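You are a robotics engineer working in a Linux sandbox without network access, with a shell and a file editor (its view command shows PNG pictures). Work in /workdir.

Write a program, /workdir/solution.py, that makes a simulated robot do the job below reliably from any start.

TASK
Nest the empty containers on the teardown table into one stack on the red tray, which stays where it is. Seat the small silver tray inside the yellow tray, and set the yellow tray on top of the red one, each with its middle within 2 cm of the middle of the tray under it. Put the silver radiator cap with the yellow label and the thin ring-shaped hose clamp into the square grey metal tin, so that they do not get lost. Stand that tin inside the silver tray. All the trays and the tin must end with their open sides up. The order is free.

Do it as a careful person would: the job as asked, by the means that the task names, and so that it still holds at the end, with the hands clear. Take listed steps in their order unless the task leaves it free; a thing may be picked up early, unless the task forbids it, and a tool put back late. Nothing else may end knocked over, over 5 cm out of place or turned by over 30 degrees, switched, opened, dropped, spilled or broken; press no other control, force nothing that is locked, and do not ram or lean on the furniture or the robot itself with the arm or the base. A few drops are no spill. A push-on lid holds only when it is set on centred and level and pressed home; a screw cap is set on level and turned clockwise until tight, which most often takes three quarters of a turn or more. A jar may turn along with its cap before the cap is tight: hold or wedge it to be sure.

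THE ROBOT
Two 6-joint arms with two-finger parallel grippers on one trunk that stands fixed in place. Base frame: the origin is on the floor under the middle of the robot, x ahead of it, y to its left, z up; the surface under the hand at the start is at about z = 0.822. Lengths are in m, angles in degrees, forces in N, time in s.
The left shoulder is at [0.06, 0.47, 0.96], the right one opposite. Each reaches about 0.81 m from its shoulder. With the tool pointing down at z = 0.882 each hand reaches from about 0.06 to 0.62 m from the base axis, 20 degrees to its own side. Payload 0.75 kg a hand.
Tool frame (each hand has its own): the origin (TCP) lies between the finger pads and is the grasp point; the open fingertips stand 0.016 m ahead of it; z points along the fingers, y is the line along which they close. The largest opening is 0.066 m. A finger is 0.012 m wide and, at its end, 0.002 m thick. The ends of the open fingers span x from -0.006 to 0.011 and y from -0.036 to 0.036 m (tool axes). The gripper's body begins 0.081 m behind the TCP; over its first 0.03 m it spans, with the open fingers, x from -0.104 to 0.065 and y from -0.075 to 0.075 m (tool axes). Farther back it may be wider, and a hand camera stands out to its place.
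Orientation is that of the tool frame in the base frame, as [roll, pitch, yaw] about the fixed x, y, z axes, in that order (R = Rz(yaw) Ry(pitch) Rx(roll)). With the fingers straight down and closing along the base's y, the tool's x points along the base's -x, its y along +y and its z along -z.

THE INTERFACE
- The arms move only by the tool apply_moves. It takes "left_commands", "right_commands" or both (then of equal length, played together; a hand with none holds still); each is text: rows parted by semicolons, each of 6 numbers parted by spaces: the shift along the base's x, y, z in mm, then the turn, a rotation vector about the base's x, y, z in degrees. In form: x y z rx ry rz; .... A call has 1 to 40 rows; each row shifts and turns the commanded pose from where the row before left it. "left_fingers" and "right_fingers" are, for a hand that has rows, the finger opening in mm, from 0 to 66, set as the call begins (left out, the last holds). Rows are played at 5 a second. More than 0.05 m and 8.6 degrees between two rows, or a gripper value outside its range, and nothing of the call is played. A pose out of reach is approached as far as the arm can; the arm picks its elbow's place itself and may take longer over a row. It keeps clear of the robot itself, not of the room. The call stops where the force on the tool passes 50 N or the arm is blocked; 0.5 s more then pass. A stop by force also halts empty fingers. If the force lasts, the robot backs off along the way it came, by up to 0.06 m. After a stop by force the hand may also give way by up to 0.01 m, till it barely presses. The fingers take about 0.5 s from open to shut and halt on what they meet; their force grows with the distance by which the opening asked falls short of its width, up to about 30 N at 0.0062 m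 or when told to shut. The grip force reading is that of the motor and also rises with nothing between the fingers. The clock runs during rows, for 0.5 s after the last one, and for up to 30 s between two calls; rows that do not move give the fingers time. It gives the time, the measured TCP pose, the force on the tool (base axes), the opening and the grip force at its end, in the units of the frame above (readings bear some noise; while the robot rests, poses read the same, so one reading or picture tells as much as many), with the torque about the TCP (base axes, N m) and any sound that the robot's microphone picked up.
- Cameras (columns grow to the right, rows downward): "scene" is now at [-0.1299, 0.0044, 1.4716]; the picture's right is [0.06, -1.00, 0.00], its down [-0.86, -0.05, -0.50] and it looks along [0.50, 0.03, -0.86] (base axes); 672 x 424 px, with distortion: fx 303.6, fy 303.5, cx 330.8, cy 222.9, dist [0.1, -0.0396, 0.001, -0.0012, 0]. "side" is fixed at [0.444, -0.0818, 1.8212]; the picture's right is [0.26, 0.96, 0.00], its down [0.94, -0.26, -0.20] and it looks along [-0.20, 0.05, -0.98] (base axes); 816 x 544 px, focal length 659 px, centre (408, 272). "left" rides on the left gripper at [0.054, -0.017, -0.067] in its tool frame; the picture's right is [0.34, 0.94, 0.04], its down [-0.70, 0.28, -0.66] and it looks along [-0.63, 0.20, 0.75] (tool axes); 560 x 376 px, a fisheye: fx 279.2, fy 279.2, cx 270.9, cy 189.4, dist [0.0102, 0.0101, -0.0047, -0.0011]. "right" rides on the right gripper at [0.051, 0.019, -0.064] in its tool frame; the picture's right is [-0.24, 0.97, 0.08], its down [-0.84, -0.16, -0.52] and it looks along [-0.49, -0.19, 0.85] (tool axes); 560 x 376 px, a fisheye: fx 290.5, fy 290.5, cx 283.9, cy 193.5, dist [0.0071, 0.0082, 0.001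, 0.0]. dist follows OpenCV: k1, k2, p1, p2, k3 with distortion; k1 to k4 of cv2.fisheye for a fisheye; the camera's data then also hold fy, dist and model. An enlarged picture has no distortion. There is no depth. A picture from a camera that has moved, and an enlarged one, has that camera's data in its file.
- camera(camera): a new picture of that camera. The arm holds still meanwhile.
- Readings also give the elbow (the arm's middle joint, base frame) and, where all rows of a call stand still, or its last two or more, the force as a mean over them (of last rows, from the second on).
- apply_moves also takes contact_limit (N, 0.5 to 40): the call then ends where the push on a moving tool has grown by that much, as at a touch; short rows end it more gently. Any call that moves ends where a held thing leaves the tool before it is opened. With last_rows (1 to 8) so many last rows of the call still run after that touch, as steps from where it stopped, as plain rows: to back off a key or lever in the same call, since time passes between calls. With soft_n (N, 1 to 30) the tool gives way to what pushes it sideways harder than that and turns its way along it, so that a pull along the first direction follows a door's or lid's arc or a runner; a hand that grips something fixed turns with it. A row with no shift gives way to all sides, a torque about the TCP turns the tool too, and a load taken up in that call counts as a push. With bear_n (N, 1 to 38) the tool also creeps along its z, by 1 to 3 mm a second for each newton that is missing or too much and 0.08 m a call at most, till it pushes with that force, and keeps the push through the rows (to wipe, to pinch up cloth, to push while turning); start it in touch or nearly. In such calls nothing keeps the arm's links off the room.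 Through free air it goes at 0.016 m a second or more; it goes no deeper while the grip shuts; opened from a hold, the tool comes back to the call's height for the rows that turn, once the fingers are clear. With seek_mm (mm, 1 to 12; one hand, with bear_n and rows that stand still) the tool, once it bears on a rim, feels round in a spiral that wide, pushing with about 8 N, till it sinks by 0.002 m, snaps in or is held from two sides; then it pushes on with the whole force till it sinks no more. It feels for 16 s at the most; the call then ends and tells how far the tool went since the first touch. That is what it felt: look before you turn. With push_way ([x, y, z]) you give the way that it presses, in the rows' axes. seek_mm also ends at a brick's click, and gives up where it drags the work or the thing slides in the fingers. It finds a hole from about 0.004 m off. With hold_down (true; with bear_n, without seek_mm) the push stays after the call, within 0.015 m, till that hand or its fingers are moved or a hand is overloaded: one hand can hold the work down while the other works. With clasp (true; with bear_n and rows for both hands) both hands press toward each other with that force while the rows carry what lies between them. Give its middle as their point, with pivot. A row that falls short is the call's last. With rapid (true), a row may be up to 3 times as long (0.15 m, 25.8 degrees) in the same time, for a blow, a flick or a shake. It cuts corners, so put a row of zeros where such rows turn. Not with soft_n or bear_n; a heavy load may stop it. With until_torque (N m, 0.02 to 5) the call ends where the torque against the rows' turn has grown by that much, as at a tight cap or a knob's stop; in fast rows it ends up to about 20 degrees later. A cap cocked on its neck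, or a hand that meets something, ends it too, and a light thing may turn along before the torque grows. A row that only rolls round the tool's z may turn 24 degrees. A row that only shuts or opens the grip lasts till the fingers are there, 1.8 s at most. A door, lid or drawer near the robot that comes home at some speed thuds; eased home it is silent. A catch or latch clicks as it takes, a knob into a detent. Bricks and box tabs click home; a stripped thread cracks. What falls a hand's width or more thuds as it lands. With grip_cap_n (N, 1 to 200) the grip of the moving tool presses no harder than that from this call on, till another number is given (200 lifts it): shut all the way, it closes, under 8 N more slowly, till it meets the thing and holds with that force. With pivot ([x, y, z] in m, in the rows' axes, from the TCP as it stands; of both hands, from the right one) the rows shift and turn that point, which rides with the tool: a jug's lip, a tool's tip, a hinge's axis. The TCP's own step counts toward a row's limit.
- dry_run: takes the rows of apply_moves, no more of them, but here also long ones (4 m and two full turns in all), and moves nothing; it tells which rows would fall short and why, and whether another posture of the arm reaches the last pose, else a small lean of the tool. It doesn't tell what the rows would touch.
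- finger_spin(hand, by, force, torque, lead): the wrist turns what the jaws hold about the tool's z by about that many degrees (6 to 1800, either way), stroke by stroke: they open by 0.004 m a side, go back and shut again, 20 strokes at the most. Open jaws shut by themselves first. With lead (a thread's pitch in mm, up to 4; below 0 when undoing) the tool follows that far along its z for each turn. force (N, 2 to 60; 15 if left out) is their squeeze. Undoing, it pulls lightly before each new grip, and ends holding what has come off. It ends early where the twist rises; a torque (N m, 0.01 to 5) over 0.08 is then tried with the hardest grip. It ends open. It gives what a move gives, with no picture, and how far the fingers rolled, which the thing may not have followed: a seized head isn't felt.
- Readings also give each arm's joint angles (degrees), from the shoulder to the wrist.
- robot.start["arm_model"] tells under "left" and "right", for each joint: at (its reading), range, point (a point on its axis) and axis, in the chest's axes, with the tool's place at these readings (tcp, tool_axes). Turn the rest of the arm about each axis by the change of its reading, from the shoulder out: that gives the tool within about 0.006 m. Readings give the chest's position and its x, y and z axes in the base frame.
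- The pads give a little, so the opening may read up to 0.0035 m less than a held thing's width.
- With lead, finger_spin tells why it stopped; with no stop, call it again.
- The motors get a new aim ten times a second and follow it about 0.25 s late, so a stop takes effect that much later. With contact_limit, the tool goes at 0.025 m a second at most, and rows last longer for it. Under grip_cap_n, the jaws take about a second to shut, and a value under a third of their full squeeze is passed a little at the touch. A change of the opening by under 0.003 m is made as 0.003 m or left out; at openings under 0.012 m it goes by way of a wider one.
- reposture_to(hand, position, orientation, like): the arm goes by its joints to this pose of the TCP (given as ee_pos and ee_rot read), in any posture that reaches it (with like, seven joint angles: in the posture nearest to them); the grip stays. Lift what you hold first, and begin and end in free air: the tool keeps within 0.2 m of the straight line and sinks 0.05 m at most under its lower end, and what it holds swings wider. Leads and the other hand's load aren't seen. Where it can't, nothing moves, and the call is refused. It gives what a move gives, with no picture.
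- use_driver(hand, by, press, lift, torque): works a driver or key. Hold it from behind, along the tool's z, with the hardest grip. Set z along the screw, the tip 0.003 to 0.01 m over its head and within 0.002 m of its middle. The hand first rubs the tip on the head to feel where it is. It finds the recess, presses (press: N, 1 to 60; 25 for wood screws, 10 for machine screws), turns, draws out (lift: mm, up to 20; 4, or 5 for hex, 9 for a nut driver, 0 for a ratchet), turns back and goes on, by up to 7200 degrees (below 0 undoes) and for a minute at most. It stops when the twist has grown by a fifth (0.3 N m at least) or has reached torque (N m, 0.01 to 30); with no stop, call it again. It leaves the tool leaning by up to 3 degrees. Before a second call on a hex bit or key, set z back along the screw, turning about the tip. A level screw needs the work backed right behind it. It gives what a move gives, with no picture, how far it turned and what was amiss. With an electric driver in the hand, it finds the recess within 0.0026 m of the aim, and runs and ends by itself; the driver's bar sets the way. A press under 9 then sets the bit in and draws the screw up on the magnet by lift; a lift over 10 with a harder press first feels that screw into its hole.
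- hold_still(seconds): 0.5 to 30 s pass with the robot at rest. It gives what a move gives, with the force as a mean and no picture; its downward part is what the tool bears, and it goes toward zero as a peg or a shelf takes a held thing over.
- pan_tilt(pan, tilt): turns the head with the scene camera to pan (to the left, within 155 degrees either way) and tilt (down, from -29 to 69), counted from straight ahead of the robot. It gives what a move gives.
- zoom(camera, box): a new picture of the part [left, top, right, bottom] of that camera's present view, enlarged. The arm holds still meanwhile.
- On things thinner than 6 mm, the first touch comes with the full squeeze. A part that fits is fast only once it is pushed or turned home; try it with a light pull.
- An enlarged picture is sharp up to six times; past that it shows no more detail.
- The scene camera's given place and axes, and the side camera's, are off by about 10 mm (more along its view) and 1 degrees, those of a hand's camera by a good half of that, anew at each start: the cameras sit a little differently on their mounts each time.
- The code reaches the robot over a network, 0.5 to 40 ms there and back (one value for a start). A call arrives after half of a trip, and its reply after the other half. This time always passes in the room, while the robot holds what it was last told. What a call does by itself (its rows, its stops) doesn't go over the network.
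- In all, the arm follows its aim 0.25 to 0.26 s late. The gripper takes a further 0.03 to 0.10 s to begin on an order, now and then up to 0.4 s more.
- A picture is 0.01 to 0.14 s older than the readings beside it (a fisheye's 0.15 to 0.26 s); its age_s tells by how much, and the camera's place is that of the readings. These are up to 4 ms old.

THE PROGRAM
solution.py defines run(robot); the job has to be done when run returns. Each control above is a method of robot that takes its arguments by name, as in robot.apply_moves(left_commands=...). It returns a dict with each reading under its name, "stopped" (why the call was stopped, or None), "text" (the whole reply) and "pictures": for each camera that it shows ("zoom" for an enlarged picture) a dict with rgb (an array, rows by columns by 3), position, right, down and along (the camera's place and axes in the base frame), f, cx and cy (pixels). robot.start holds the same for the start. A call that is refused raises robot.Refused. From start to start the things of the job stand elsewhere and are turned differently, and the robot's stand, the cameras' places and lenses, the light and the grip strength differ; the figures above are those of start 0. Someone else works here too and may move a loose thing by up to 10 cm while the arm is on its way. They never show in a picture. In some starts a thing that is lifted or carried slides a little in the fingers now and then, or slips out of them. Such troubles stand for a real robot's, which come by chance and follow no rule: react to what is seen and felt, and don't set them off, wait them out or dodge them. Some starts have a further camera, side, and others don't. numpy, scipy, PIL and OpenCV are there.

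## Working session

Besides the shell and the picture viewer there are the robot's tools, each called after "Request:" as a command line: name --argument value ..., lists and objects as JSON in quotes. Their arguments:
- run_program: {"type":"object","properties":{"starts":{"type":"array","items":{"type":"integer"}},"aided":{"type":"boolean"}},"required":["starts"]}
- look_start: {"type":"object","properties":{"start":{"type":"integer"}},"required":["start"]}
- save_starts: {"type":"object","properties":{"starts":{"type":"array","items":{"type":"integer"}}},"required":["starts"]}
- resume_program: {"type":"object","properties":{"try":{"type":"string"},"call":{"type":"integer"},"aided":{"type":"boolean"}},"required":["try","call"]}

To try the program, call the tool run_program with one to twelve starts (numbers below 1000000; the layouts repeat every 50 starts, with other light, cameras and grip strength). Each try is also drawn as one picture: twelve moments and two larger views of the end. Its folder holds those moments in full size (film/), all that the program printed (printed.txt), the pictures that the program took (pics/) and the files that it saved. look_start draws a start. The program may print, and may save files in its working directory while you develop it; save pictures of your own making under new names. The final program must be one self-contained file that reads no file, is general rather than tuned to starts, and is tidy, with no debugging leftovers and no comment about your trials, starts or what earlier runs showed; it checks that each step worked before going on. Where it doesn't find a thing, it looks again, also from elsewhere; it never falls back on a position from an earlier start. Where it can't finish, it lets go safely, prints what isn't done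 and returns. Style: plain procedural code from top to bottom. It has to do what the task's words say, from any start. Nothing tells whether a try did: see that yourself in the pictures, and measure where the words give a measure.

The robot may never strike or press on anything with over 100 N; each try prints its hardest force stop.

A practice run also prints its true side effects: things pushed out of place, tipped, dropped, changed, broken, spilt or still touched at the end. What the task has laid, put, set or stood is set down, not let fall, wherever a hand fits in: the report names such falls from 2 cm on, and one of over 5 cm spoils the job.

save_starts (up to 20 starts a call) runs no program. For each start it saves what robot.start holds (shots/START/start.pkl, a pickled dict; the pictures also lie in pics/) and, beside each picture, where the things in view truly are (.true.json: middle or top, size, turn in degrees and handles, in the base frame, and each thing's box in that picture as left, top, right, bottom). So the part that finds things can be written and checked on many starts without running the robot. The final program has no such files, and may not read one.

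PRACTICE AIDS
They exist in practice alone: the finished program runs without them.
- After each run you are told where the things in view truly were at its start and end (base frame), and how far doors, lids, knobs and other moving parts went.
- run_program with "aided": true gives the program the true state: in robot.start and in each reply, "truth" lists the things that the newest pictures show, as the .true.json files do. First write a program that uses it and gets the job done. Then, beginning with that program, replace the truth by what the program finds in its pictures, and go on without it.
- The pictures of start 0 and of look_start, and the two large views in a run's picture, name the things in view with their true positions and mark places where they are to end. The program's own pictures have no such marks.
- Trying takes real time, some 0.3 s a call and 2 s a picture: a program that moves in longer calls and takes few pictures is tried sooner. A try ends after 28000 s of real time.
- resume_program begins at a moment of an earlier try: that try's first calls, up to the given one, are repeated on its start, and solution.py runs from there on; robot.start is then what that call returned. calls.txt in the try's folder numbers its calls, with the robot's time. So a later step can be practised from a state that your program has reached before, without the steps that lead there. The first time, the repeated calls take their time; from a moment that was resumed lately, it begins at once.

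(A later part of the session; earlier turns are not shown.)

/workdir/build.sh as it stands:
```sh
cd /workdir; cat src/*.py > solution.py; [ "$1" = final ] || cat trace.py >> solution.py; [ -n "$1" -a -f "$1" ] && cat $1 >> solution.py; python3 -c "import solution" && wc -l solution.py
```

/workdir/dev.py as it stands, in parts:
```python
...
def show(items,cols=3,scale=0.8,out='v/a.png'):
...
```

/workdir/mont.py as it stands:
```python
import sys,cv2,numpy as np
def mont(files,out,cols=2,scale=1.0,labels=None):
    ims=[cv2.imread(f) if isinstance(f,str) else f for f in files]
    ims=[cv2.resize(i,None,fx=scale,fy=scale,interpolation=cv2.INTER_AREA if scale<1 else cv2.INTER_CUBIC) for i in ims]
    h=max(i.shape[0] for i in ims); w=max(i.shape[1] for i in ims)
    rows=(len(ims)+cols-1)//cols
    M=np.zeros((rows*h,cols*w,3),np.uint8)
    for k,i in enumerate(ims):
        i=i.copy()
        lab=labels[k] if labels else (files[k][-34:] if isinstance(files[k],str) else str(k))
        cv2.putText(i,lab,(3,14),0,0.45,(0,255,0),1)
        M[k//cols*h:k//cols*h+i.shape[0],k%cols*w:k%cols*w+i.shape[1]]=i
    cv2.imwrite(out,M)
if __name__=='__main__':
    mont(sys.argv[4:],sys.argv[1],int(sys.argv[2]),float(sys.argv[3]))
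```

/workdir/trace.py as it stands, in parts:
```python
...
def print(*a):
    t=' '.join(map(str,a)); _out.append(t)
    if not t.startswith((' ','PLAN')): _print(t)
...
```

Request:
run_program --starts '[30,31,32,33,34,35,36,37,38,39,40,41]' --aided false

```text
start 30: the program ran to its end; ended at 736 s after 361 calls; force stops 0; side effects: none; picture: runs/024_start30/film.png
truly, at the start (base frame, m): bolt tray middle [0.383, 0.104, 0.831], turned -97.0 degrees; sorting tray middle [0.53, 0.17, 0.837], turned -90.0 degrees; parts tray middle [0.527, -0.093, 0.837], turned -5.0 degrees; radiator cap middle [0.423, -0.241, 0.83], turned -82.0 degrees; screw tin middle [0.529, -0.266, 0.852], turned 94.0 degrees; hose clamp middle [0.355, -0.058, 0.823], turned -40.0 degrees
truly, at the end (base frame, m): bolt tray middle [0.527, -0.101, 0.875], turned 4.0 degrees; sorting tray middle [0.527, -0.093, 0.877], turned 5.0 degrees; parts tray middle [0.527, -0.093, 0.837], turned -5.0 degrees; radiator cap middle [0.521, -0.114, 0.885], turned -153.0 degrees; screw tin middle [0.523, -0.101, 0.9], turned 94.0 degrees; hose clamp middle [0.535, -0.089, 0.888], turned -17.0 degrees; camshaft middle [0.364, -0.778, 0.841], turned -90.0 degrees; wiring harness middle [0.414, -0.815, 0.855], turned -90.0 degrees; valve spring middle [0.618, 0.435, 0.843], turned 162.0 degrees; rocker arm middle [0.619, 0.533, 0.827], turned -115.0 degrees
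the silver tray has slid in the fingers
Done.

start 31: the program ran to its end; ended at 466 s after 231 calls; force stops 0; side effects: none; picture: runs/024_start31/film.png
truly, at the start (base frame, m): bolt tray middle [0.293, 0.109, 0.83], turned -92.0 degrees; sorting tray middle [0.439, 0.206, 0.836], turned -89.0 degrees; parts tray middle [0.449, -0.138, 0.836], turned 80.0 degrees; radiator cap middle [0.304, -0.349, 0.828], turned -27.0 degrees; screw tin middle [0.477, -0.337, 0.851], turned 137.0 degrees; hose clamp middle [0.288, -0.059, 0.822], turned 38.0 degrees; piston tray middle [0.587, 0.23, 0.831], turned -87.0 degrees
truly, at the end (base frame, m): bolt tray middle [0.445, -0.136, 0.874], turned -91.0 degrees; sorting tray middle [0.447, -0.136, 0.876], turned -91.0 degrees; parts tray middle [0.449, -0.138, 0.836], turned 80.0 degrees; radiator cap middle [0.45, -0.144, 0.88], turned 47.0 degrees; screw tin middle [0.443, -0.138, 0.899], turned 179.0 degrees; hose clamp middle [0.445, -0.131, 0.897], turned 43.0 degrees; valve spring middle [0.475, 0.437, 0.842], turned 148.0 degrees; camshaft middle [0.335, -0.768, 0.84], turned -87.0 degrees; wiring harness middle [0.388, -0.802, 0.853], turned -87.0 degrees; rocker arm middle [0.511, 0.555, 0.826], turned -112.0 degrees; relay middle [0.546, 0.477, 0.834], turned 132.0 degrees; maxi fuse middle [0.513, 0.375, 0.82], turned -145.0 degrees; flange bolt middle [0.558, 0.594, 0.822], turned -172.0 degrees; flange bolt middle [0.577, 0.544, 0.822], turned 2.0 degrees; valve lifter middle [0.526, 0.714, 0.829], turned 51.0 degrees; socket middle [0.613, 0.456, 0.835], turned 99.0 degrees
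Done.

start 32: the program ran to its end; ended at 445 s after 224 calls; force stops 0; side effects: none; picture: runs/024_start32/film.png
truly, at the start (base frame, m): bolt tray middle [0.342, 0.184, 0.829], turned -90.0 degrees; sorting tray middle [0.482, 0.281, 0.835], turned -89.0 degrees; parts tray middle [0.493, 0.008, 0.835], turned -87.0 degrees; radiator cap middle [0.332, -0.225, 0.828], turned -86.0 degrees; screw tin middle [0.364, -0.343, 0.85], turned -84.0 degrees; hose clamp middle [0.416, -0.138, 0.821], turned -139.0 degrees; fitted oil filter middle [0.632, -0.2, 0.905], turned -117.0 degrees; oil filter housing middle [0.632, -0.2, 0.838], turned -117.0 degrees
truly, at the end (base frame, m): bolt tray middle [0.492, 0.014, 0.873], turned -97.0 degrees; sorting tray middle [0.496, 0.01, 0.875], turned -97.0 degrees; parts tray middle [0.493, 0.008, 0.835], turned -87.0 degrees; radiator cap middle [0.484, 0.01, 0.88], turned -145.0 degrees; screw tin middle [0.487, 0.012, 0.898], turned -96.0 degrees; hose clamp middle [0.477, 0.005, 0.897], turned -145.0 degrees; camshaft middle [0.302, -0.749, 0.839], turned -92.0 degrees; wiring harness middle [0.352, -0.787, 0.853], turned -92.0 degrees; valve spring middle [0.557, 0.475, 0.841], turned 159.0 degrees; timing cover middle [0.512, -0.764, 0.86], turned -112.0 degrees; rocker arm middle [0.59, 0.554, 0.825], turned -117.0 degrees; steering pump middle [0.396, -0.943, 0.882], turned -120.0 degrees
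Done.

start 33: the program ran to its end; ended at 500 s after 239 calls; force stops 0; side effects: none; picture: runs/024_start33/film.png
truly, at the start (base frame, m): bolt tray middle [0.345, 0.189, 0.83], turned -85.0 degrees; sorting tray middle [0.49, 0.161, 0.836], turned -87.0 degrees; parts tray middle [0.468, -0.064, 0.836], turned -95.0 degrees; radiator cap middle [0.363, -0.313, 0.829], turned -59.0 degrees; screw tin middle [0.55, -0.364, 0.851], turned 81.0 degrees; hose clamp middle [0.348, -0.019, 0.822], turned -109.0 degrees
truly, at the end (base frame, m): bolt tray middle [0.471, -0.059, 0.874], turned -85.0 degrees; sorting tray middle [0.468, -0.062, 0.876], turned -85.0 degrees; parts tray middle [0.468, -0.064, 0.836], turned -95.0 degrees; radiator cap middle [0.478, -0.055, 0.885], turned -48.0 degrees; screw tin middle [0.469, -0.06, 0.899], turned 95.0 degrees; hose clamp middle [0.454, -0.076, 0.887], turned -147.0 degrees; camshaft middle [0.396, -0.776, 0.84], turned -86.0 degrees; wiring harness middle [0.449, -0.809, 0.854], turned -86.0 degrees; rocker arm middle [0.552, 0.553, 0.827], turned -118.0 degrees; valve spring middle [0.58, 0.472, 0.842], turned 172.0 degrees
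the cap is not where it was
Done.

start 34: the program ran to its end; ended at 571 s after 261 calls; force stops 0; side effects: none; picture: runs/024_start34/film.png
truly, at the start (base frame, m): bolt tray middle [0.35, 0.188, 0.829], turned -87.0 degrees; sorting tray middle [0.504, 0.147, 0.835], turned -96.0 degrees; parts tray middle [0.49, -0.082, 0.835], turned 87.0 degrees; radiator cap middle [0.329, -0.379, 0.828], turned 15.0 degrees; screw tin middle [0.518, -0.299, 0.85], turned 155.0 degrees; hose clamp middle [0.375, -0.178, 0.821], turned 100.0 degrees; fitted oil filter middle [0.666, -0.177, 0.906], turned -67.0 degrees; oil filter housing middle [0.666, -0.177, 0.838], turned -67.0 degrees; wiring harness middle [0.576, -0.531, 0.843], turned -74.0 degrees
truly, at the end (base frame, m): bolt tray middle [0.485, -0.076, 0.873], turned -103.0 degrees; sorting tray middle [0.492, -0.08, 0.875], turned -103.0 degrees; parts tray middle [0.49, -0.082, 0.835], turned 87.0 degrees; radiator cap middle [0.482, -0.08, 0.88], turned 30.0 degrees; screw tin middle [0.483, -0.078, 0.898], turned 167.0 degrees; hose clamp middle [0.482, -0.066, 0.897], turned 95.0 degrees; camshaft middle [0.306, -0.767, 0.839], turned -93.0 degrees; wiring harness middle [0.354, -0.806, 0.853], turned -93.0 degrees; valve spring middle [0.565, 0.429, 0.841], turned -179.0 degrees; wiring harness middle [0.576, -0.531, 0.843], turned -74.0 degrees; timing cover middle [0.533, -0.774, 0.861], turned -106.0 degrees; rocker arm middle [0.616, 0.531, 0.826], turned -118.0 degrees; maxi fuse middle [0.571, 0.337, 0.82], turned -105.0 degrees; relay middle [0.649, 0.413, 0.834], turned -165.0 degrees
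the clamp is not where it was
the yellow tray has slid to the fingertips
Done.

start 35: the program ran to its end; ended at 499 s after 244 calls; force stops 0; side effects: none; picture: runs/024_start35/film.png
truly, at the start (base frame, m): bolt tray middle [0.297, 0.11, 0.83], turned -82.0 degrees; sorting tray middle [0.44, 0.218, 0.836], turned -85.0 degrees; parts tray middle [0.469, -0.081, 0.836], turned -11.0 degrees; radiator cap middle [0.326, -0.361, 0.829], turned -9.0 degrees; screw tin middle [0.442, -0.392, 0.851], turned 129.0 degrees; hose clamp middle [0.289, -0.195, 0.822], turned 133.0 degrees; fitted oil filter middle [0.649, -0.224, 0.907], turned -95.0 degrees; oil filter housing middle [0.649, -0.224, 0.839], turned -95.0 degrees; wiring harness middle [0.616, -0.545, 0.844], turned -75.0 degrees; piston tray middle [0.598, 0.231, 0.831], turned -84.0 degrees
truly, at the end (base frame, m): bolt tray middle [0.47, -0.086, 0.874], turned 178.0 degrees; sorting tray middle [0.472, -0.084, 0.876], turned 179.0 degrees; parts tray middle [0.469, -0.081, 0.836], turned -11.0 degrees; radiator cap middle [0.467, -0.084, 0.881], turned -47.0 degrees; screw tin middle [0.468, -0.086, 0.899], turned 89.0 degrees; hose clamp middle [0.466, -0.078, 0.899], turned 92.0 degrees; camshaft middle [0.344, -0.771, 0.841], turned -87.0 degrees; wiring harness middle [0.396, -0.805, 0.854], turned -87.0 degrees; valve spring middle [0.514, 0.425, 0.842], turned -169.0 degrees; rocker arm middle [0.52, 0.552, 0.827], turned -112.0 degrees; flange bolt middle [0.579, 0.535, 0.823], turned -53.0 degrees; flange bolt middle [0.567, 0.591, 0.823], turned -172.0 degrees; relay middle [0.586, 0.441, 0.835], turned 157.0 degrees; valve lifter middle [0.535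, 0.711, 0.829], turned 51.0 degrees
the cap is not where it was
Done.

start 36: the program ran to its end; ended at 612 s after 331 calls; force stops 0; side effects: none; picture: runs/024_start36/film.png
truly, at the start (base frame, m): bolt tray middle [0.345, 0.177, 0.844], turned -85.0 degrees; sorting tray middle [0.491, 0.161, 0.85], turned -92.0 degrees; parts tray middle [0.537, -0.114, 0.85], turned -103.0 degrees; radiator cap middle [0.399, -0.247, 0.843], turned -27.0 degrees; screw tin middle [0.412, -0.385, 0.865], turned -138.0 degrees; hose clamp middle [0.362, -0.163, 0.836], turned -86.0 degrees; fitted oil filter middle [0.708, -0.208, 0.92], turned -63.0 degrees
truly, at the end (base frame, m): bolt tray middle [0.533, -0.115, 0.888], turned -113.0 degrees; sorting tray middle [0.534, -0.113, 0.89], turned 67.0 degrees; parts tray middle [0.538, -0.114, 0.85], turned -103.0 degrees; radiator cap middle [0.53, -0.118, 0.895], turned 22.0 degrees; screw tin middle [0.531, -0.117, 0.913], turned -113.0 degrees; hose clamp middle [0.538, -0.122, 0.912], turned -68.0 degrees; camshaft middle [0.387, -0.793, 0.854], turned -87.0 degrees; wiring harness middle [0.439, -0.827, 0.868], turned -87.0 degrees; rocker arm middle [0.571, 0.529, 0.84], turned -112.0 degrees; valve spring middle [0.573, 0.394, 0.856], turned -136.0 degrees; maxi fuse middle [0.543, 0.316, 0.834], turned -119.0 degrees; valve lifter middle [0.587, 0.688, 0.843], turned 51.0 degrees; flange bolt middle [0.618, 0.568, 0.836], turned -172.0 degrees; flange bolt middle [0.63, 0.512, 0.836], turned -53.0 degrees; relay middle [0.637, 0.446, 0.848], turned 176.0 degrees
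Done.

start 37: the program ran to its end; ended at 461 s after 228 calls; force stops 0; side effects: none; picture: runs/024_start37/film.png
truly, at the start (base frame, m): bolt tray middle [0.299, -0.004, 0.827], turned -100.0 degrees; sorting tray middle [0.457, 0.12, 0.833], turned -91.0 degrees; parts tray middle [0.438, -0.116, 0.833], turned -94.0 degrees; radiator cap middle [0.311, -0.263, 0.826], turned -70.0 degrees; screw tin middle [0.386, -0.443, 0.848], turned 30.0 degrees; hose clamp middle [0.289, -0.142, 0.819], turned -4.0 degrees; fitted oil filter middle [0.599, -0.198, 0.904], turned -101.0 degrees; oil filter housing middle [0.599, -0.198, 0.836], turned -101.0 degrees; wiring harness middle [0.568, -0.577, 0.841], turned -80.0 degrees; piston tray middle [0.605, 0.16, 0.828], turned -87.0 degrees
truly, at the end (base frame, m): bolt tray middle [0.44, -0.115, 0.871], turned -105.0 degrees; sorting tray middle [0.441, -0.116, 0.873], turned -105.0 degrees; parts tray middle [0.439, -0.117, 0.833], turned -94.0 degrees; radiator cap middle [0.438, -0.115, 0.878], turned -76.0 degrees; screw tin middle [0.438, -0.114, 0.896], turned 76.0 degrees; hose clamp middle [0.44, -0.117, 0.895], turned 24.0 degrees; camshaft middle [0.273, -0.821, 0.837], turned -91.0 degrees; wiring harness middle [0.323, -0.859, 0.851], turned -91.0 degrees; valve spring middle [0.534, 0.376, 0.839], turned 169.0 degrees; rocker arm middle [0.549, 0.492, 0.824], turned -78.0 degrees; wiring harness middle [0.568, -0.577, 0.841], turned -80.0 degrees; timing cover middle [0.483, -0.834, 0.859], turned -111.0 degrees; valve lifter middle [0.577, 0.642, 0.826], turned 47.0 degrees; flange bolt middle [0.6, 0.52, 0.82], turned -176.0 degrees
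Done.

start 38: the program ran to its end; ended at 448 s after 217 calls; force stops 0; side effects: none; picture: runs/024_start38/film.png
truly, at the start (base frame, m): bolt tray middle [0.319, -0.036, 0.84], turned -84.0 degrees; sorting tray middle [0.464, 0.207, 0.846], turned -93.0 degrees; parts tray middle [0.463, -0.118, 0.846], turned -98.0 degrees; radiator cap middle [0.4, -0.326, 0.839], turned -159.0 degrees; screw tin middle [0.53, -0.325, 0.861], turned 64.0 degrees; hose clamp middle [0.299, -0.146, 0.832], turned -5.0 degrees; fitted oil filter middle [0.647, -0.227, 0.917], turned -135.0 degrees; piston tray middle [0.624, 0.191, 0.841], turned -87.0 degrees; oil filter housing middle [0.647, -0.227, 0.849], turned -135.0 degrees
truly, at the end (base frame, m): bolt tray middle [0.458, -0.114, 0.884], turned -108.0 degrees; sorting tray middle [0.461, -0.114, 0.886], turned -108.0 degrees; parts tray middle [0.463, -0.118, 0.846], turned -98.0 degrees; radiator cap middle [0.453, -0.113, 0.891], turned -151.0 degrees; screw tin middle [0.454, -0.113, 0.909], turned 73.0 degrees; hose clamp middle [0.442, -0.11, 0.908], turned -1.0 degrees; camshaft middle [0.327, -0.802, 0.851], turned -89.0 degrees; wiring harness middle [0.378, -0.838, 0.864], turned -89.0 degrees; valve spring middle [0.553, 0.431, 0.852], turned 163.0 degrees; rocker arm middle [0.556, 0.513, 0.837], turned -114.0 degrees; flange bolt middle [0.601, 0.486, 0.833], turned -92.0 degrees; maxi fuse middle [0.57, 0.346, 0.831], turned -90.0 degrees; flange bolt middle [0.605, 0.55, 0.833], turned -174.0 degrees; valve lifter middle [0.578, 0.671, 0.839], turned 49.0 degrees; relay middle [0.623, 0.411, 0.845], turned 166.0 degrees; timing cover middle [0.537, -0.808, 0.872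], turned -109.0 degrees
Done.

start 39: the program ran to its end; ended at 622 s after 269 calls; force stops 0; side effects: low bit on the floor; picture: runs/024_start39/film.png
truly, at the start (base frame, m): bolt tray middle [0.301, 0.107, 0.844], turned -96.0 degrees; sorting tray middle [0.438, 0.075, 0.85], turned -99.0 degrees; parts tray middle [0.469, -0.162, 0.85], turned -98.0 degrees; radiator cap middle [0.28, -0.413, 0.843], turned -7.0 degrees; screw tin middle [0.404, -0.412, 0.865], turned -70.0 degrees; hose clamp middle [0.314, -0.201, 0.836], turned 61.0 degrees; fitted oil filter middle [0.63, -0.261, 0.92], turned -86.0 degrees; valve spring middle [0.557, 0.379, 0.856], turned 137.0 degrees; rocker arm middle [0.568, 0.482, 0.84], turned -118.0 degrees; maxi fuse middle [0.527, 0.297, 0.834], turned -153.0 degrees; oil filter housing middle [0.63, -0.261, 0.853], turned -86.0 degrees
truly, at the end (base frame, m): bolt tray middle [0.47, -0.162, 0.888], turned -108.0 degrees; sorting tray middle [0.469, -0.162, 0.89], turned -107.0 degrees; parts tray middle [0.469, -0.162, 0.85], turned -98.0 degrees; radiator cap middle [0.566, -0.581, 0.026], turned 43.0 degrees; screw tin middle [0.468, -0.161, 0.913], turned -108.0 degrees; hose clamp middle [0.472, -0.174, 0.888], turned 107.0 degrees; camshaft middle [0.247, -0.814, 0.854], turned -93.0 degrees; wiring harness middle [0.295, -0.853, 0.868], turned -93.0 degrees; wiring harness middle [0.519, -0.593, 0.857], turned -117.0 degrees; rocker arm middle [0.568, 0.482, 0.84], turned -118.0 degrees; valve spring middle [0.557, 0.379, 0.856], turned 137.0 degrees; timing cover middle [0.456, -0.834, 0.875], turned -113.0 degrees; valve lifter middle [0.601, 0.638, 0.843], turned 45.0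 degrees; maxi fuse middle [0.527, 0.297, 0.834], turned -153.0 degrees; flange bolt middle [0.619, 0.515, 0.837], turned -178.0 degrees
stopped in row 18 (right hand): the held thing left the tool; the commanded pose is now the measured one
stopped in row 14 (right hand): the held thing left the tool; the commanded pose is now the measured one
Not done: the cap is not in its place at the tin

start 40: the program ran to its end; ended at 779 s after 362 calls; force stops 0; side effects: none; picture: runs/024_start40/film.png
truly, at the start (base frame, m): bolt tray middle [0.353, -0.016, 0.837], turned -93.0 degrees; sorting tray middle [0.51, 0.199, 0.843], turned -89.0 degrees; parts tray middle [0.522, -0.064, 0.843], turned 0.0 degrees; radiator cap middle [0.297, -0.343, 0.835], turned 114.0 degrees; screw tin middle [0.526, -0.333, 0.858], turned 67.0 degrees; hose clamp middle [0.316, -0.162, 0.829], turned 62.0 degrees; fitted oil filter middle [0.655, -0.229, 0.913], turned -78.0 degrees; oil filter housing middle [0.655, -0.229, 0.846], turned -78.0 degrees; wiring harness middle [0.555, -0.591, 0.85], turned -130.0 degrees
truly, at the end (base frame, m): bolt tray middle [0.512, -0.058, 0.881], turned 170.0 degrees; sorting tray middle [0.517, -0.059, 0.883], turned 170.0 degrees; parts tray middle [0.522, -0.064, 0.843], turned 0.0 degrees; radiator cap middle [0.505, -0.066, 0.887], turned 129.0 degrees; screw tin middle [0.507, -0.058, 0.906], turned 80.0 degrees; hose clamp middle [0.502, -0.048, 0.903], turned 50.0 degrees; camshaft middle [0.26, -0.793, 0.847], turned -96.0 degrees; wiring harness middle [0.306, -0.834, 0.86], turned -96.0 degrees; wiring harness middle [0.555, -0.591, 0.85], turned -130.0 degrees; timing cover middle [0.467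, -0.823, 0.868], turned -116.0 degrees
the tin is not where it was
the tin is not where it was
the tin is not where it was
the tin is not where it was
the clamp is put back
the clamp is not where it was
Done.

start 41: the program ran to its end; ended at 562 s after 265 calls; force stops 0; side effects: none; picture: runs/024_start41/film.png
truly, at the start (base frame, m): bolt tray middle [0.298, 0.12, 0.837], turned -93.0 degrees; sorting tray middle [0.442, 0.16, 0.843], turned -87.0 degrees; parts tray middle [0.425, -0.062, 0.843], turned 98.0 degrees; radiator cap middle [0.289, -0.104, 0.836], turned -3.0 degrees; screw tin middle [0.402, -0.289, 0.858], turned 139.0 degrees; hose clamp middle [0.302, -0.014, 0.829], turned -127.0 degrees; fitted oil filter middle [0.616, -0.129, 0.914], turned -105.0 degrees; oil filter housing middle [0.616, -0.129, 0.846], turned -105.0 degrees; piston tray middle [0.59, 0.246, 0.838], turned -86.0 degrees
truly, at the end (base frame, m): bolt tray middle [0.426, -0.065, 0.881], turned -91.0 degrees; sorting tray middle [0.425, -0.065, 0.883], turned -91.0 degrees; parts tray middle [0.425, -0.062, 0.843], turned 98.0 degrees; radiator cap middle [0.432, -0.081, 0.892], turned 27.0 degrees; screw tin middle [0.429, -0.069, 0.906], turned 177.0 degrees; hose clamp middle [0.413, -0.056, 0.893], turned -126.0 degrees; camshaft middle [0.354, -0.759, 0.847], turned -86.0 degrees; valve spring middle [0.488, 0.457, 0.849], turned 137.0 degrees; rocker arm middle [0.504, 0.561, 0.834], turned -83.0 degrees; wiring harness middle [0.408, -0.792, 0.861], turned -86.0 degrees; flange bolt middle [0.569, 0.551, 0.83], turned -52.0 degrees; maxi fuse middle [0.527, 0.381, 0.828], turned -115.0 degrees; flange bolt middle [0.556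, 0.606, 0.83], turned -171.0 degrees; relay middle [0.574, 0.437, 0.842], turned 128.0 degrees; valve lifter middle [0.522, 0.726, 0.836], turned 52.0 degrees; socket middle [0.613, 0.465, 0.842], turned 98.0 degrees
stopped in row 4 (right hand): the held thing left the tool; the commanded pose is now the measured one
the tin is not between the fingers
Done.
```

View /workdir/runs/024_start39/film.png

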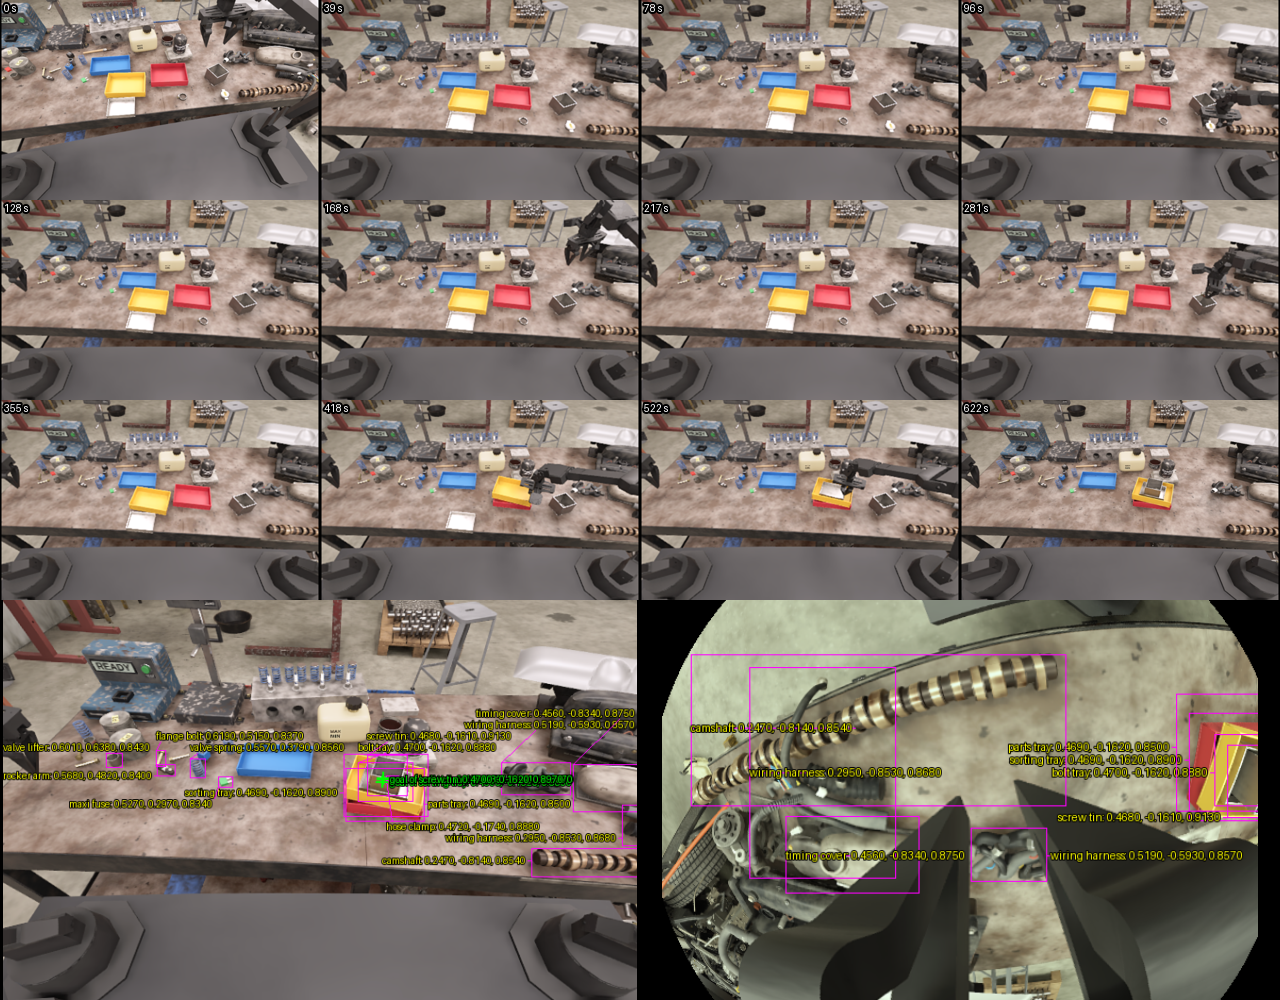

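```bash
cd /workdir && cp solution.py solution_final_v1.py && cp -r src src_v7; ls runs/024_start39; awk '{printf "%s:%s%s ", $1, substr($4,1,3), ($5?"*":"")}' runs/024_start39/calls.txt | cut -c1-900; echo; grep -l "left the tool" runs/0*/printed.txt | wc -l; ls -d runs/0*| wc -l
```

```text
calls.txt
film
film.png
pics
printed.txt
solution.py
1:app 2:app 3:pan 4:cam 5:zoo 6:zoo 7:zoo 8:zoo 9:zoo 10:zoo 11:zoo 12:zoo 13:zoo 14:app 15:cam 16:app 17:cam 18:app 19:cam 20:app 21:cam 22:app 23:app 24:app 25:app 26:app 27:zoo 28:zoo 29:zoo 30:zoo 31:zoo 32:zoo 33:zoo 34:zoo 35:zoo 36:zoo 37:zoo 38:zoo 39:app 40:cam 41:app 42:app 43:app 44:cam 45:app 46:app 47:app 48:app 49:cam 50:app 51:app 52:app 53:cam 54:app 55:app 56:cam 57:app 58:app 59:cam 60:app 61:app 62:cam 63:app 64:cam 65:app 66:cam 67:app 68:cam 69:app 70:app 71:cam 72:app 73:cam 74:app 75:cam 76:app 77:cam 78:app 79:app 80:cam 81:app 82:zoo 83:zoo 84:zoo 85:zoo 86:app 87:app 88:cam 89:app 90:cam 91:app 92:cam 93:app 94:cam 95:app 96:app 97:app 98:app 99:app 100:app 101:zoo 102:zoo 103:zoo 104:zoo 105:zoo 106:zoo 107:zoo 108:zoo 109:app 110:app 111:cam 112:app 113:cam 114:app 115:cam 116:app 117:cam 118:app 119:app 120:cam 121:zoo 122:app 123:cam 124:zoo 125:app 126:cam 

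22
150
```

```bash
cd /workdir && OMP_NUM_THREADS=1 python3 -c "
from dev import *
show([('024_start39',[19,21]),('024_start41',[])],2,1.0)"; for f in $(grep -l "left the tool\|not between" runs/01[2-9]*/printed.txt runs/02[1-9]*/printed.txt); do d=$(dirname $f); echo -n "$d: "; if [ -f $d/trace.txt ]; then grep "^PLAN\|left the tool;.*one$\|not between" $d/trace.txt | grep -B1 "left the\|not betw" | grep -v "^--" | sed 's/ cost.*carry/ /; s/ grip.*//; s/stopped in //; s/(.*//' | tr '\n' '|'; else grep "left the\|not betw" $f | sed 's/(.*//' | tr '\n' '|'; fi; echo; done
```

```text
runs/012_start20: PLAN yellow tray left -> red tray lean 21  60-102|row 14 |
runs/012_start22: PLAN cap right -> tin lean 0  102-102|row 12 |the cap is not between the fingers|
runs/013_start17: PLAN silver tray right -> yellow tray lean 7  32-118|row 4 |
runs/013_start23: PLAN yellow tray left -> red tray lean 21  60-102|row 12 |PLAN silver tray right -> yellow tray lean 21  116-116|row 7 |PLAN tin right -> silver tray lean 28  116-116|row 4 |the tin is not between the fingers|
runs/013_start26: PLAN yellow tray left -> red tray lean 14  73-73|row 11 |PLAN silver tray left -> yellow tray lean 21  113-113|row 15 |
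runs/015_start12: PLAN cap right -> tin lean 0  32-102|row 8 |the cap is not between the fingers|
runs/017_start65: PLAN silver tray right -> yellow tray lean 14  32-116|row 9 |
runs/017_start69: PLAN yellow tray left -> red tray lean 35  60-101|row 12 |
runs/018_start54: PLAN yellow tray right -> red tray lean 14  72-72|row 11 |PLAN yellow tray right -> red tray lean 14  72-72|row 12 |PLAN yellow tray right -> red tray lean 21  72-72|row 9 |
runs/019_start109: PLAN tin right -> silver tray lean 28  32-115|row 6 |the tin is not between the fingers|
runs/021_start102: PLAN silver tray right -> yellow tray lean 21  115-115|row 11 |
runs/021_start26: PLAN yellow tray left -> red tray lean 14  73-73|row 10 |
runs/024_start39: stopped in row 18 |stopped in row 14 |
runs/024_start41: stopped in row 4 |the tin is not between the fingers|
```

View /workdir/v/a.png

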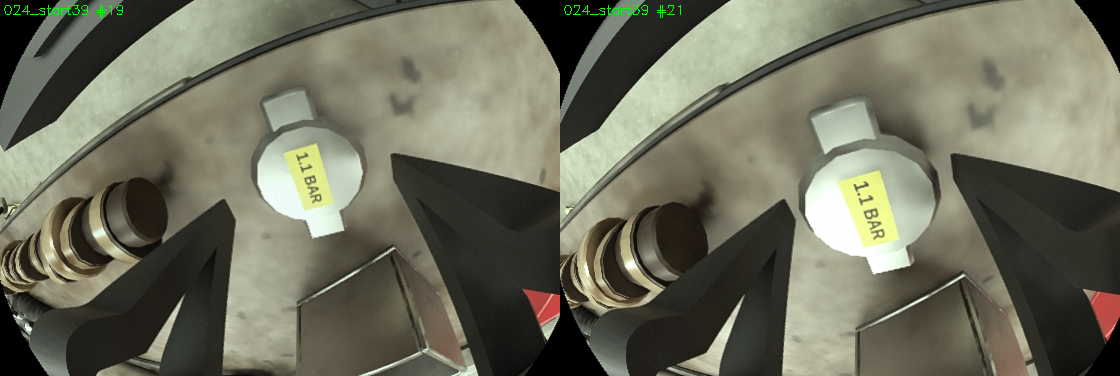

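```bash
cd /workdir && awk '{printf "%s%s ", $1, substr($4,1,1)}' runs/024_start40/calls.txt | cut -c1-900; echo; OMP_NUM_THREADS=1 python3 -c "
from dev import *
c=[int(l.split()[0]) for l in open('runs/024_start40/calls.txt') if l.split()[3]=='camera']
c=[n for n in c if 24<n<175]
print(c)
show([('024_start40',c[:30])],6,0.42)"
```

```text
1a 2a 3a 4p 5c 6z 7z 8z 9z 10z 11z 12z 13z 14z 15z 16z 17z 18z 19z 20a 21a 22c 23a 24c 25a 26c 27a 28c 29a 30a 31c 32a 33c 34a 35c 36a 37c 38a 39a 40c 41a 42z 43z 44z 45z 46z 47a 48a 49c 50a 51c 52a 53c 54a 55c 56a 57c 58a 59a 60c 61z 62a 63c 64z 65a 66c 67z 68a 69c 70z 71a 72c 73z 74a 75c 76z 77a 78c 79z 80a 81c 82z 83a 84c 85z 86a 87c 88z 89a 90a 91a 92c 93z 94a 95a 96a 97a 98z 99z 100z 101z 102z 103a 104a 105c 106a 107c 108a 109c 110a 111c 112a 113a 114c 115z 116a 117c 118z 119a 120c 121z 122a 123c 124z 125a 126c 127z 128a 129c 130z 131a 132c 133z 134a 135a 136a 137a 138c 139z 140a 141a 142a 143a 144z 145z 146z 147z 148z 149a 150a 151c 152a 153c 154a 155c 156a 157c 158a 159a 160a 161z 162z 163z 164z 165z 166z 167z 168z 169z 170z 171z 172z 173z 174z 175z 176z 177z 178z 179z 180a 181a 182c 183a 184c 185a 186c 187a 188c 189a 190a 191c 192a 193c 194a 195c 196a 197c 198a 199z 200z 201z 202

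[26, 28, 31, 33, 35, 37, 40, 49, 51, 53, 55, 57, 60, 63, 66, 69, 72, 75, 78, 81, 84, 87, 92, 105, 107, 109, 111, 114, 117, 120, 123, 126, 129, 132, 138, 151, 153, 155, 157]
```

View /workdir/v/a.png

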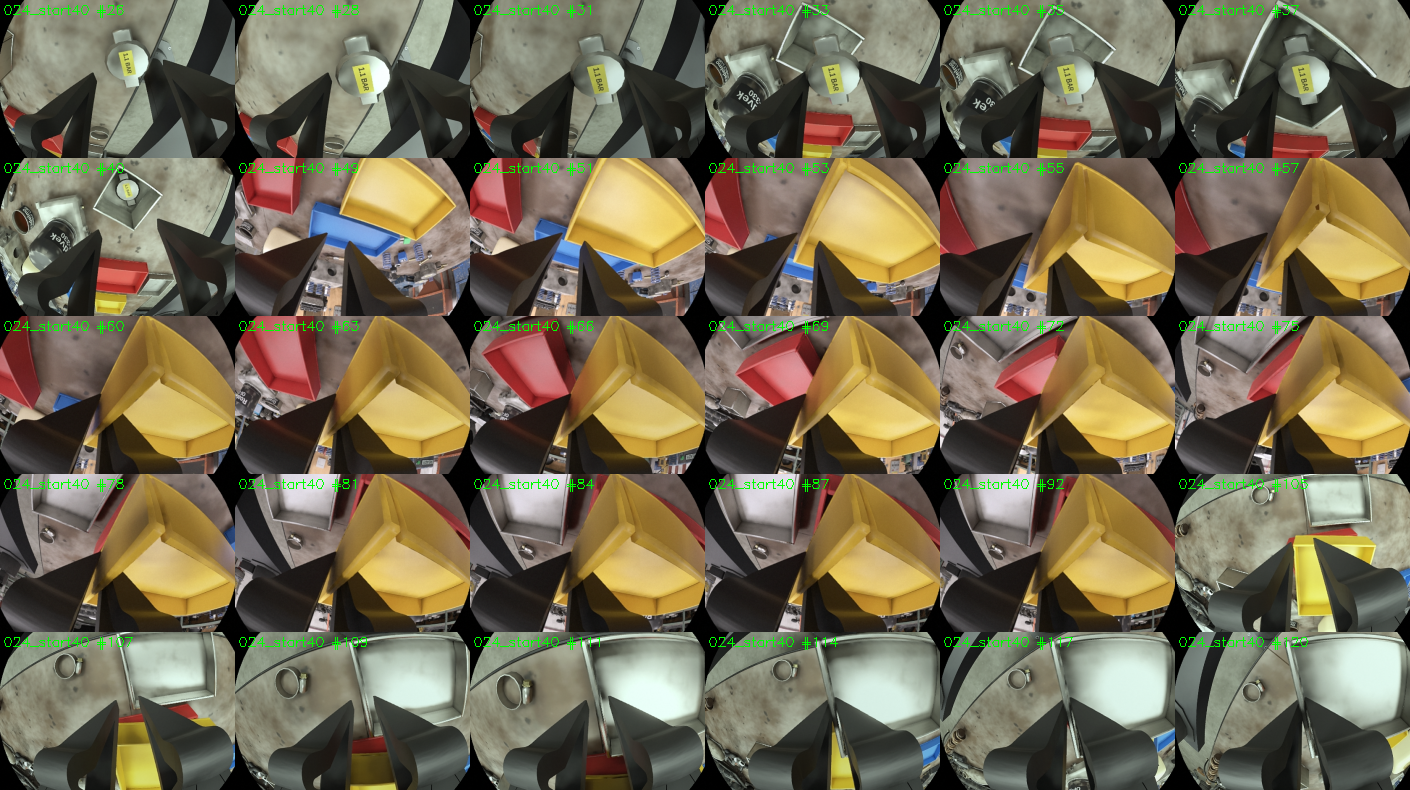

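```bash
cd /workdir && sh build.sh
```

```text
1497 solution.py
```

Request:
run_program --starts '[40,30,41]' --aided true

```text
start 40: the program ran to its end; ended at 597 s after 261 calls; force stops 1, the hardest at 50 N; side effects: none; picture: runs/025_start40/film.png
truly, at the start (base frame, m): bolt tray middle [0.353, -0.016, 0.837], turned -93.0 degrees; sorting tray middle [0.51, 0.199, 0.843], turned -89.0 degrees; parts tray middle [0.522, -0.064, 0.843], turned 0.0 degrees; radiator cap middle [0.297, -0.343, 0.835], turned 114.0 degrees; screw tin middle [0.526, -0.333, 0.858], turned 67.0 degrees; hose clamp middle [0.316, -0.162, 0.829], turned 62.0 degrees; fitted oil filter middle [0.655, -0.229, 0.913], turned -78.0 degrees; oil filter housing middle [0.655, -0.229, 0.846], turned -78.0 degrees; wiring harness middle [0.555, -0.591, 0.85], turned -130.0 degrees
truly, at the end (base frame, m): bolt tray middle [0.516, -0.061, 0.881], turned 170.0 degrees; sorting tray middle [0.518, -0.061, 0.883], turned 170.0 degrees; parts tray middle [0.522, -0.064, 0.843], turned 0.0 degrees; radiator cap middle [0.523, -0.334, 0.839], turned 112.0 degrees; screw tin middle [0.523, -0.335, 0.858], turned 67.0 degrees; hose clamp middle [0.529, -0.329, 0.857], turned 15.0 degrees; camshaft middle [0.26, -0.793, 0.847], turned -96.0 degrees; wiring harness middle [0.306, -0.834, 0.86], turned -96.0 degrees; wiring harness middle [0.555, -0.591, 0.85], turned -130.0 degrees; timing cover middle [0.467, -0.823, 0.868], turned -116.0 degrees
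the silver tray has slid in the fingers
stopped in row 8 (right hand): the force on the tool passed its limit at 50 N (the readings are from after the stop); the commanded pose is now the measured one
no plan for tin
Not done: the tin is not in its place at the silver tray
calls 261 pictures 140 cpu 339

start 30: the program ran to its end; ended at 903 s after 465 calls; force stops 0; side effects: none; picture: runs/025_start30/film.png
truly, at the start (base frame, m): bolt tray middle [0.383, 0.104, 0.831], turned -97.0 degrees; sorting tray middle [0.53, 0.17, 0.837], turned -90.0 degrees; parts tray middle [0.527, -0.093, 0.837], turned -5.0 degrees; radiator cap middle [0.423, -0.241, 0.83], turned -82.0 degrees; screw tin middle [0.529, -0.266, 0.852], turned 94.0 degrees; hose clamp middle [0.355, -0.058, 0.823], turned -40.0 degrees
truly, at the end (base frame, m): bolt tray middle [0.525, -0.093, 0.875], turned -174.0 degrees; sorting tray middle [0.527, -0.092, 0.877], turned 5.0 degrees; parts tray middle [0.527, -0.093, 0.837], turned -5.0 degrees; radiator cap middle [0.522, -0.106, 0.882], turned 10.0 degrees; screw tin middle [0.523, -0.092, 0.9], turned 97.0 degrees; hose clamp middle [0.531, -0.077, 0.889], turned -49.0 degrees; camshaft middle [0.364, -0.778, 0.841], turned -90.0 degrees; wiring harness middle [0.414, -0.815, 0.855], turned -90.0 degrees; valve spring middle [0.624, 0.434, 0.843], turned 161.0 degrees; rocker arm middle [0.619, 0.533, 0.827], turned -115.0 degrees; maxi fuse middle [0.615, 0.364, 0.821], turned -145.0 degrees; timing cover middle [0.574, -0.787, 0.862], turned -110.0 degrees
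the cap is not where it was
the fingers do not get round the yellow tray
stopped in row 14 (left hand): the held thing left the tool; the commanded pose is now the measured one
the tin has slid to the fingertips
Done.
calls 465 pictures 275 cpu 324

start 41: the program ran to its end; ended at 494 s after 231 calls; force stops 0; side effects: none; picture: runs/025_start41/film.png
truly, at the start (base frame, m): bolt tray middle [0.298, 0.12, 0.837], turned -93.0 degrees; sorting tray middle [0.442, 0.16, 0.843], turned -87.0 degrees; parts tray middle [0.425, -0.062, 0.843], turned 98.0 degrees; radiator cap middle [0.289, -0.104, 0.836], turned -3.0 degrees; screw tin middle [0.402, -0.289, 0.858], turned 139.0 degrees; hose clamp middle [0.302, -0.014, 0.829], turned -127.0 degrees; fitted oil filter middle [0.616, -0.129, 0.914], turned -105.0 degrees; oil filter housing middle [0.616, -0.129, 0.846], turned -105.0 degrees; piston tray middle [0.59, 0.246, 0.838], turned -86.0 degrees
truly, at the end (base frame, m): bolt tray middle [0.427, -0.064, 0.881], turned -92.0 degrees; sorting tray middle [0.426, -0.061, 0.883], turned -91.0 degrees; parts tray middle [0.425, -0.062, 0.843], turned 98.0 degrees; radiator cap middle [0.423, -0.068, 0.888], turned 44.0 degrees; screw tin middle [0.427, -0.065, 0.906], turned 177.0 degrees; hose clamp middle [0.433, -0.067, 0.905], turned -50.0 degrees; camshaft middle [0.354, -0.759, 0.847], turned -86.0 degrees; valve spring middle [0.488, 0.457, 0.849], turned 137.0 degrees; rocker arm middle [0.504, 0.561, 0.834], turned -83.0 degrees; wiring harness middle [0.408, -0.792, 0.861], turned -86.0 degrees; flange bolt middle [0.569, 0.551, 0.83], turned -52.0 degrees; maxi fuse middle [0.527, 0.381, 0.828], turned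 -115.0 degrees; flange bolt middle [0.556, 0.606, 0.83], turned -171.0 degrees; relay middle [0.574, 0.437, 0.842], turned 128.0 degrees; valve lifter middle [0.522, 0.726, 0.836], turned 52.0 degrees; socket middle [0.613, 0.465, 0.842], turned 98.0 degrees
the clamp is not where it was
Done.
calls 231 pictures 129 cpu 144
```

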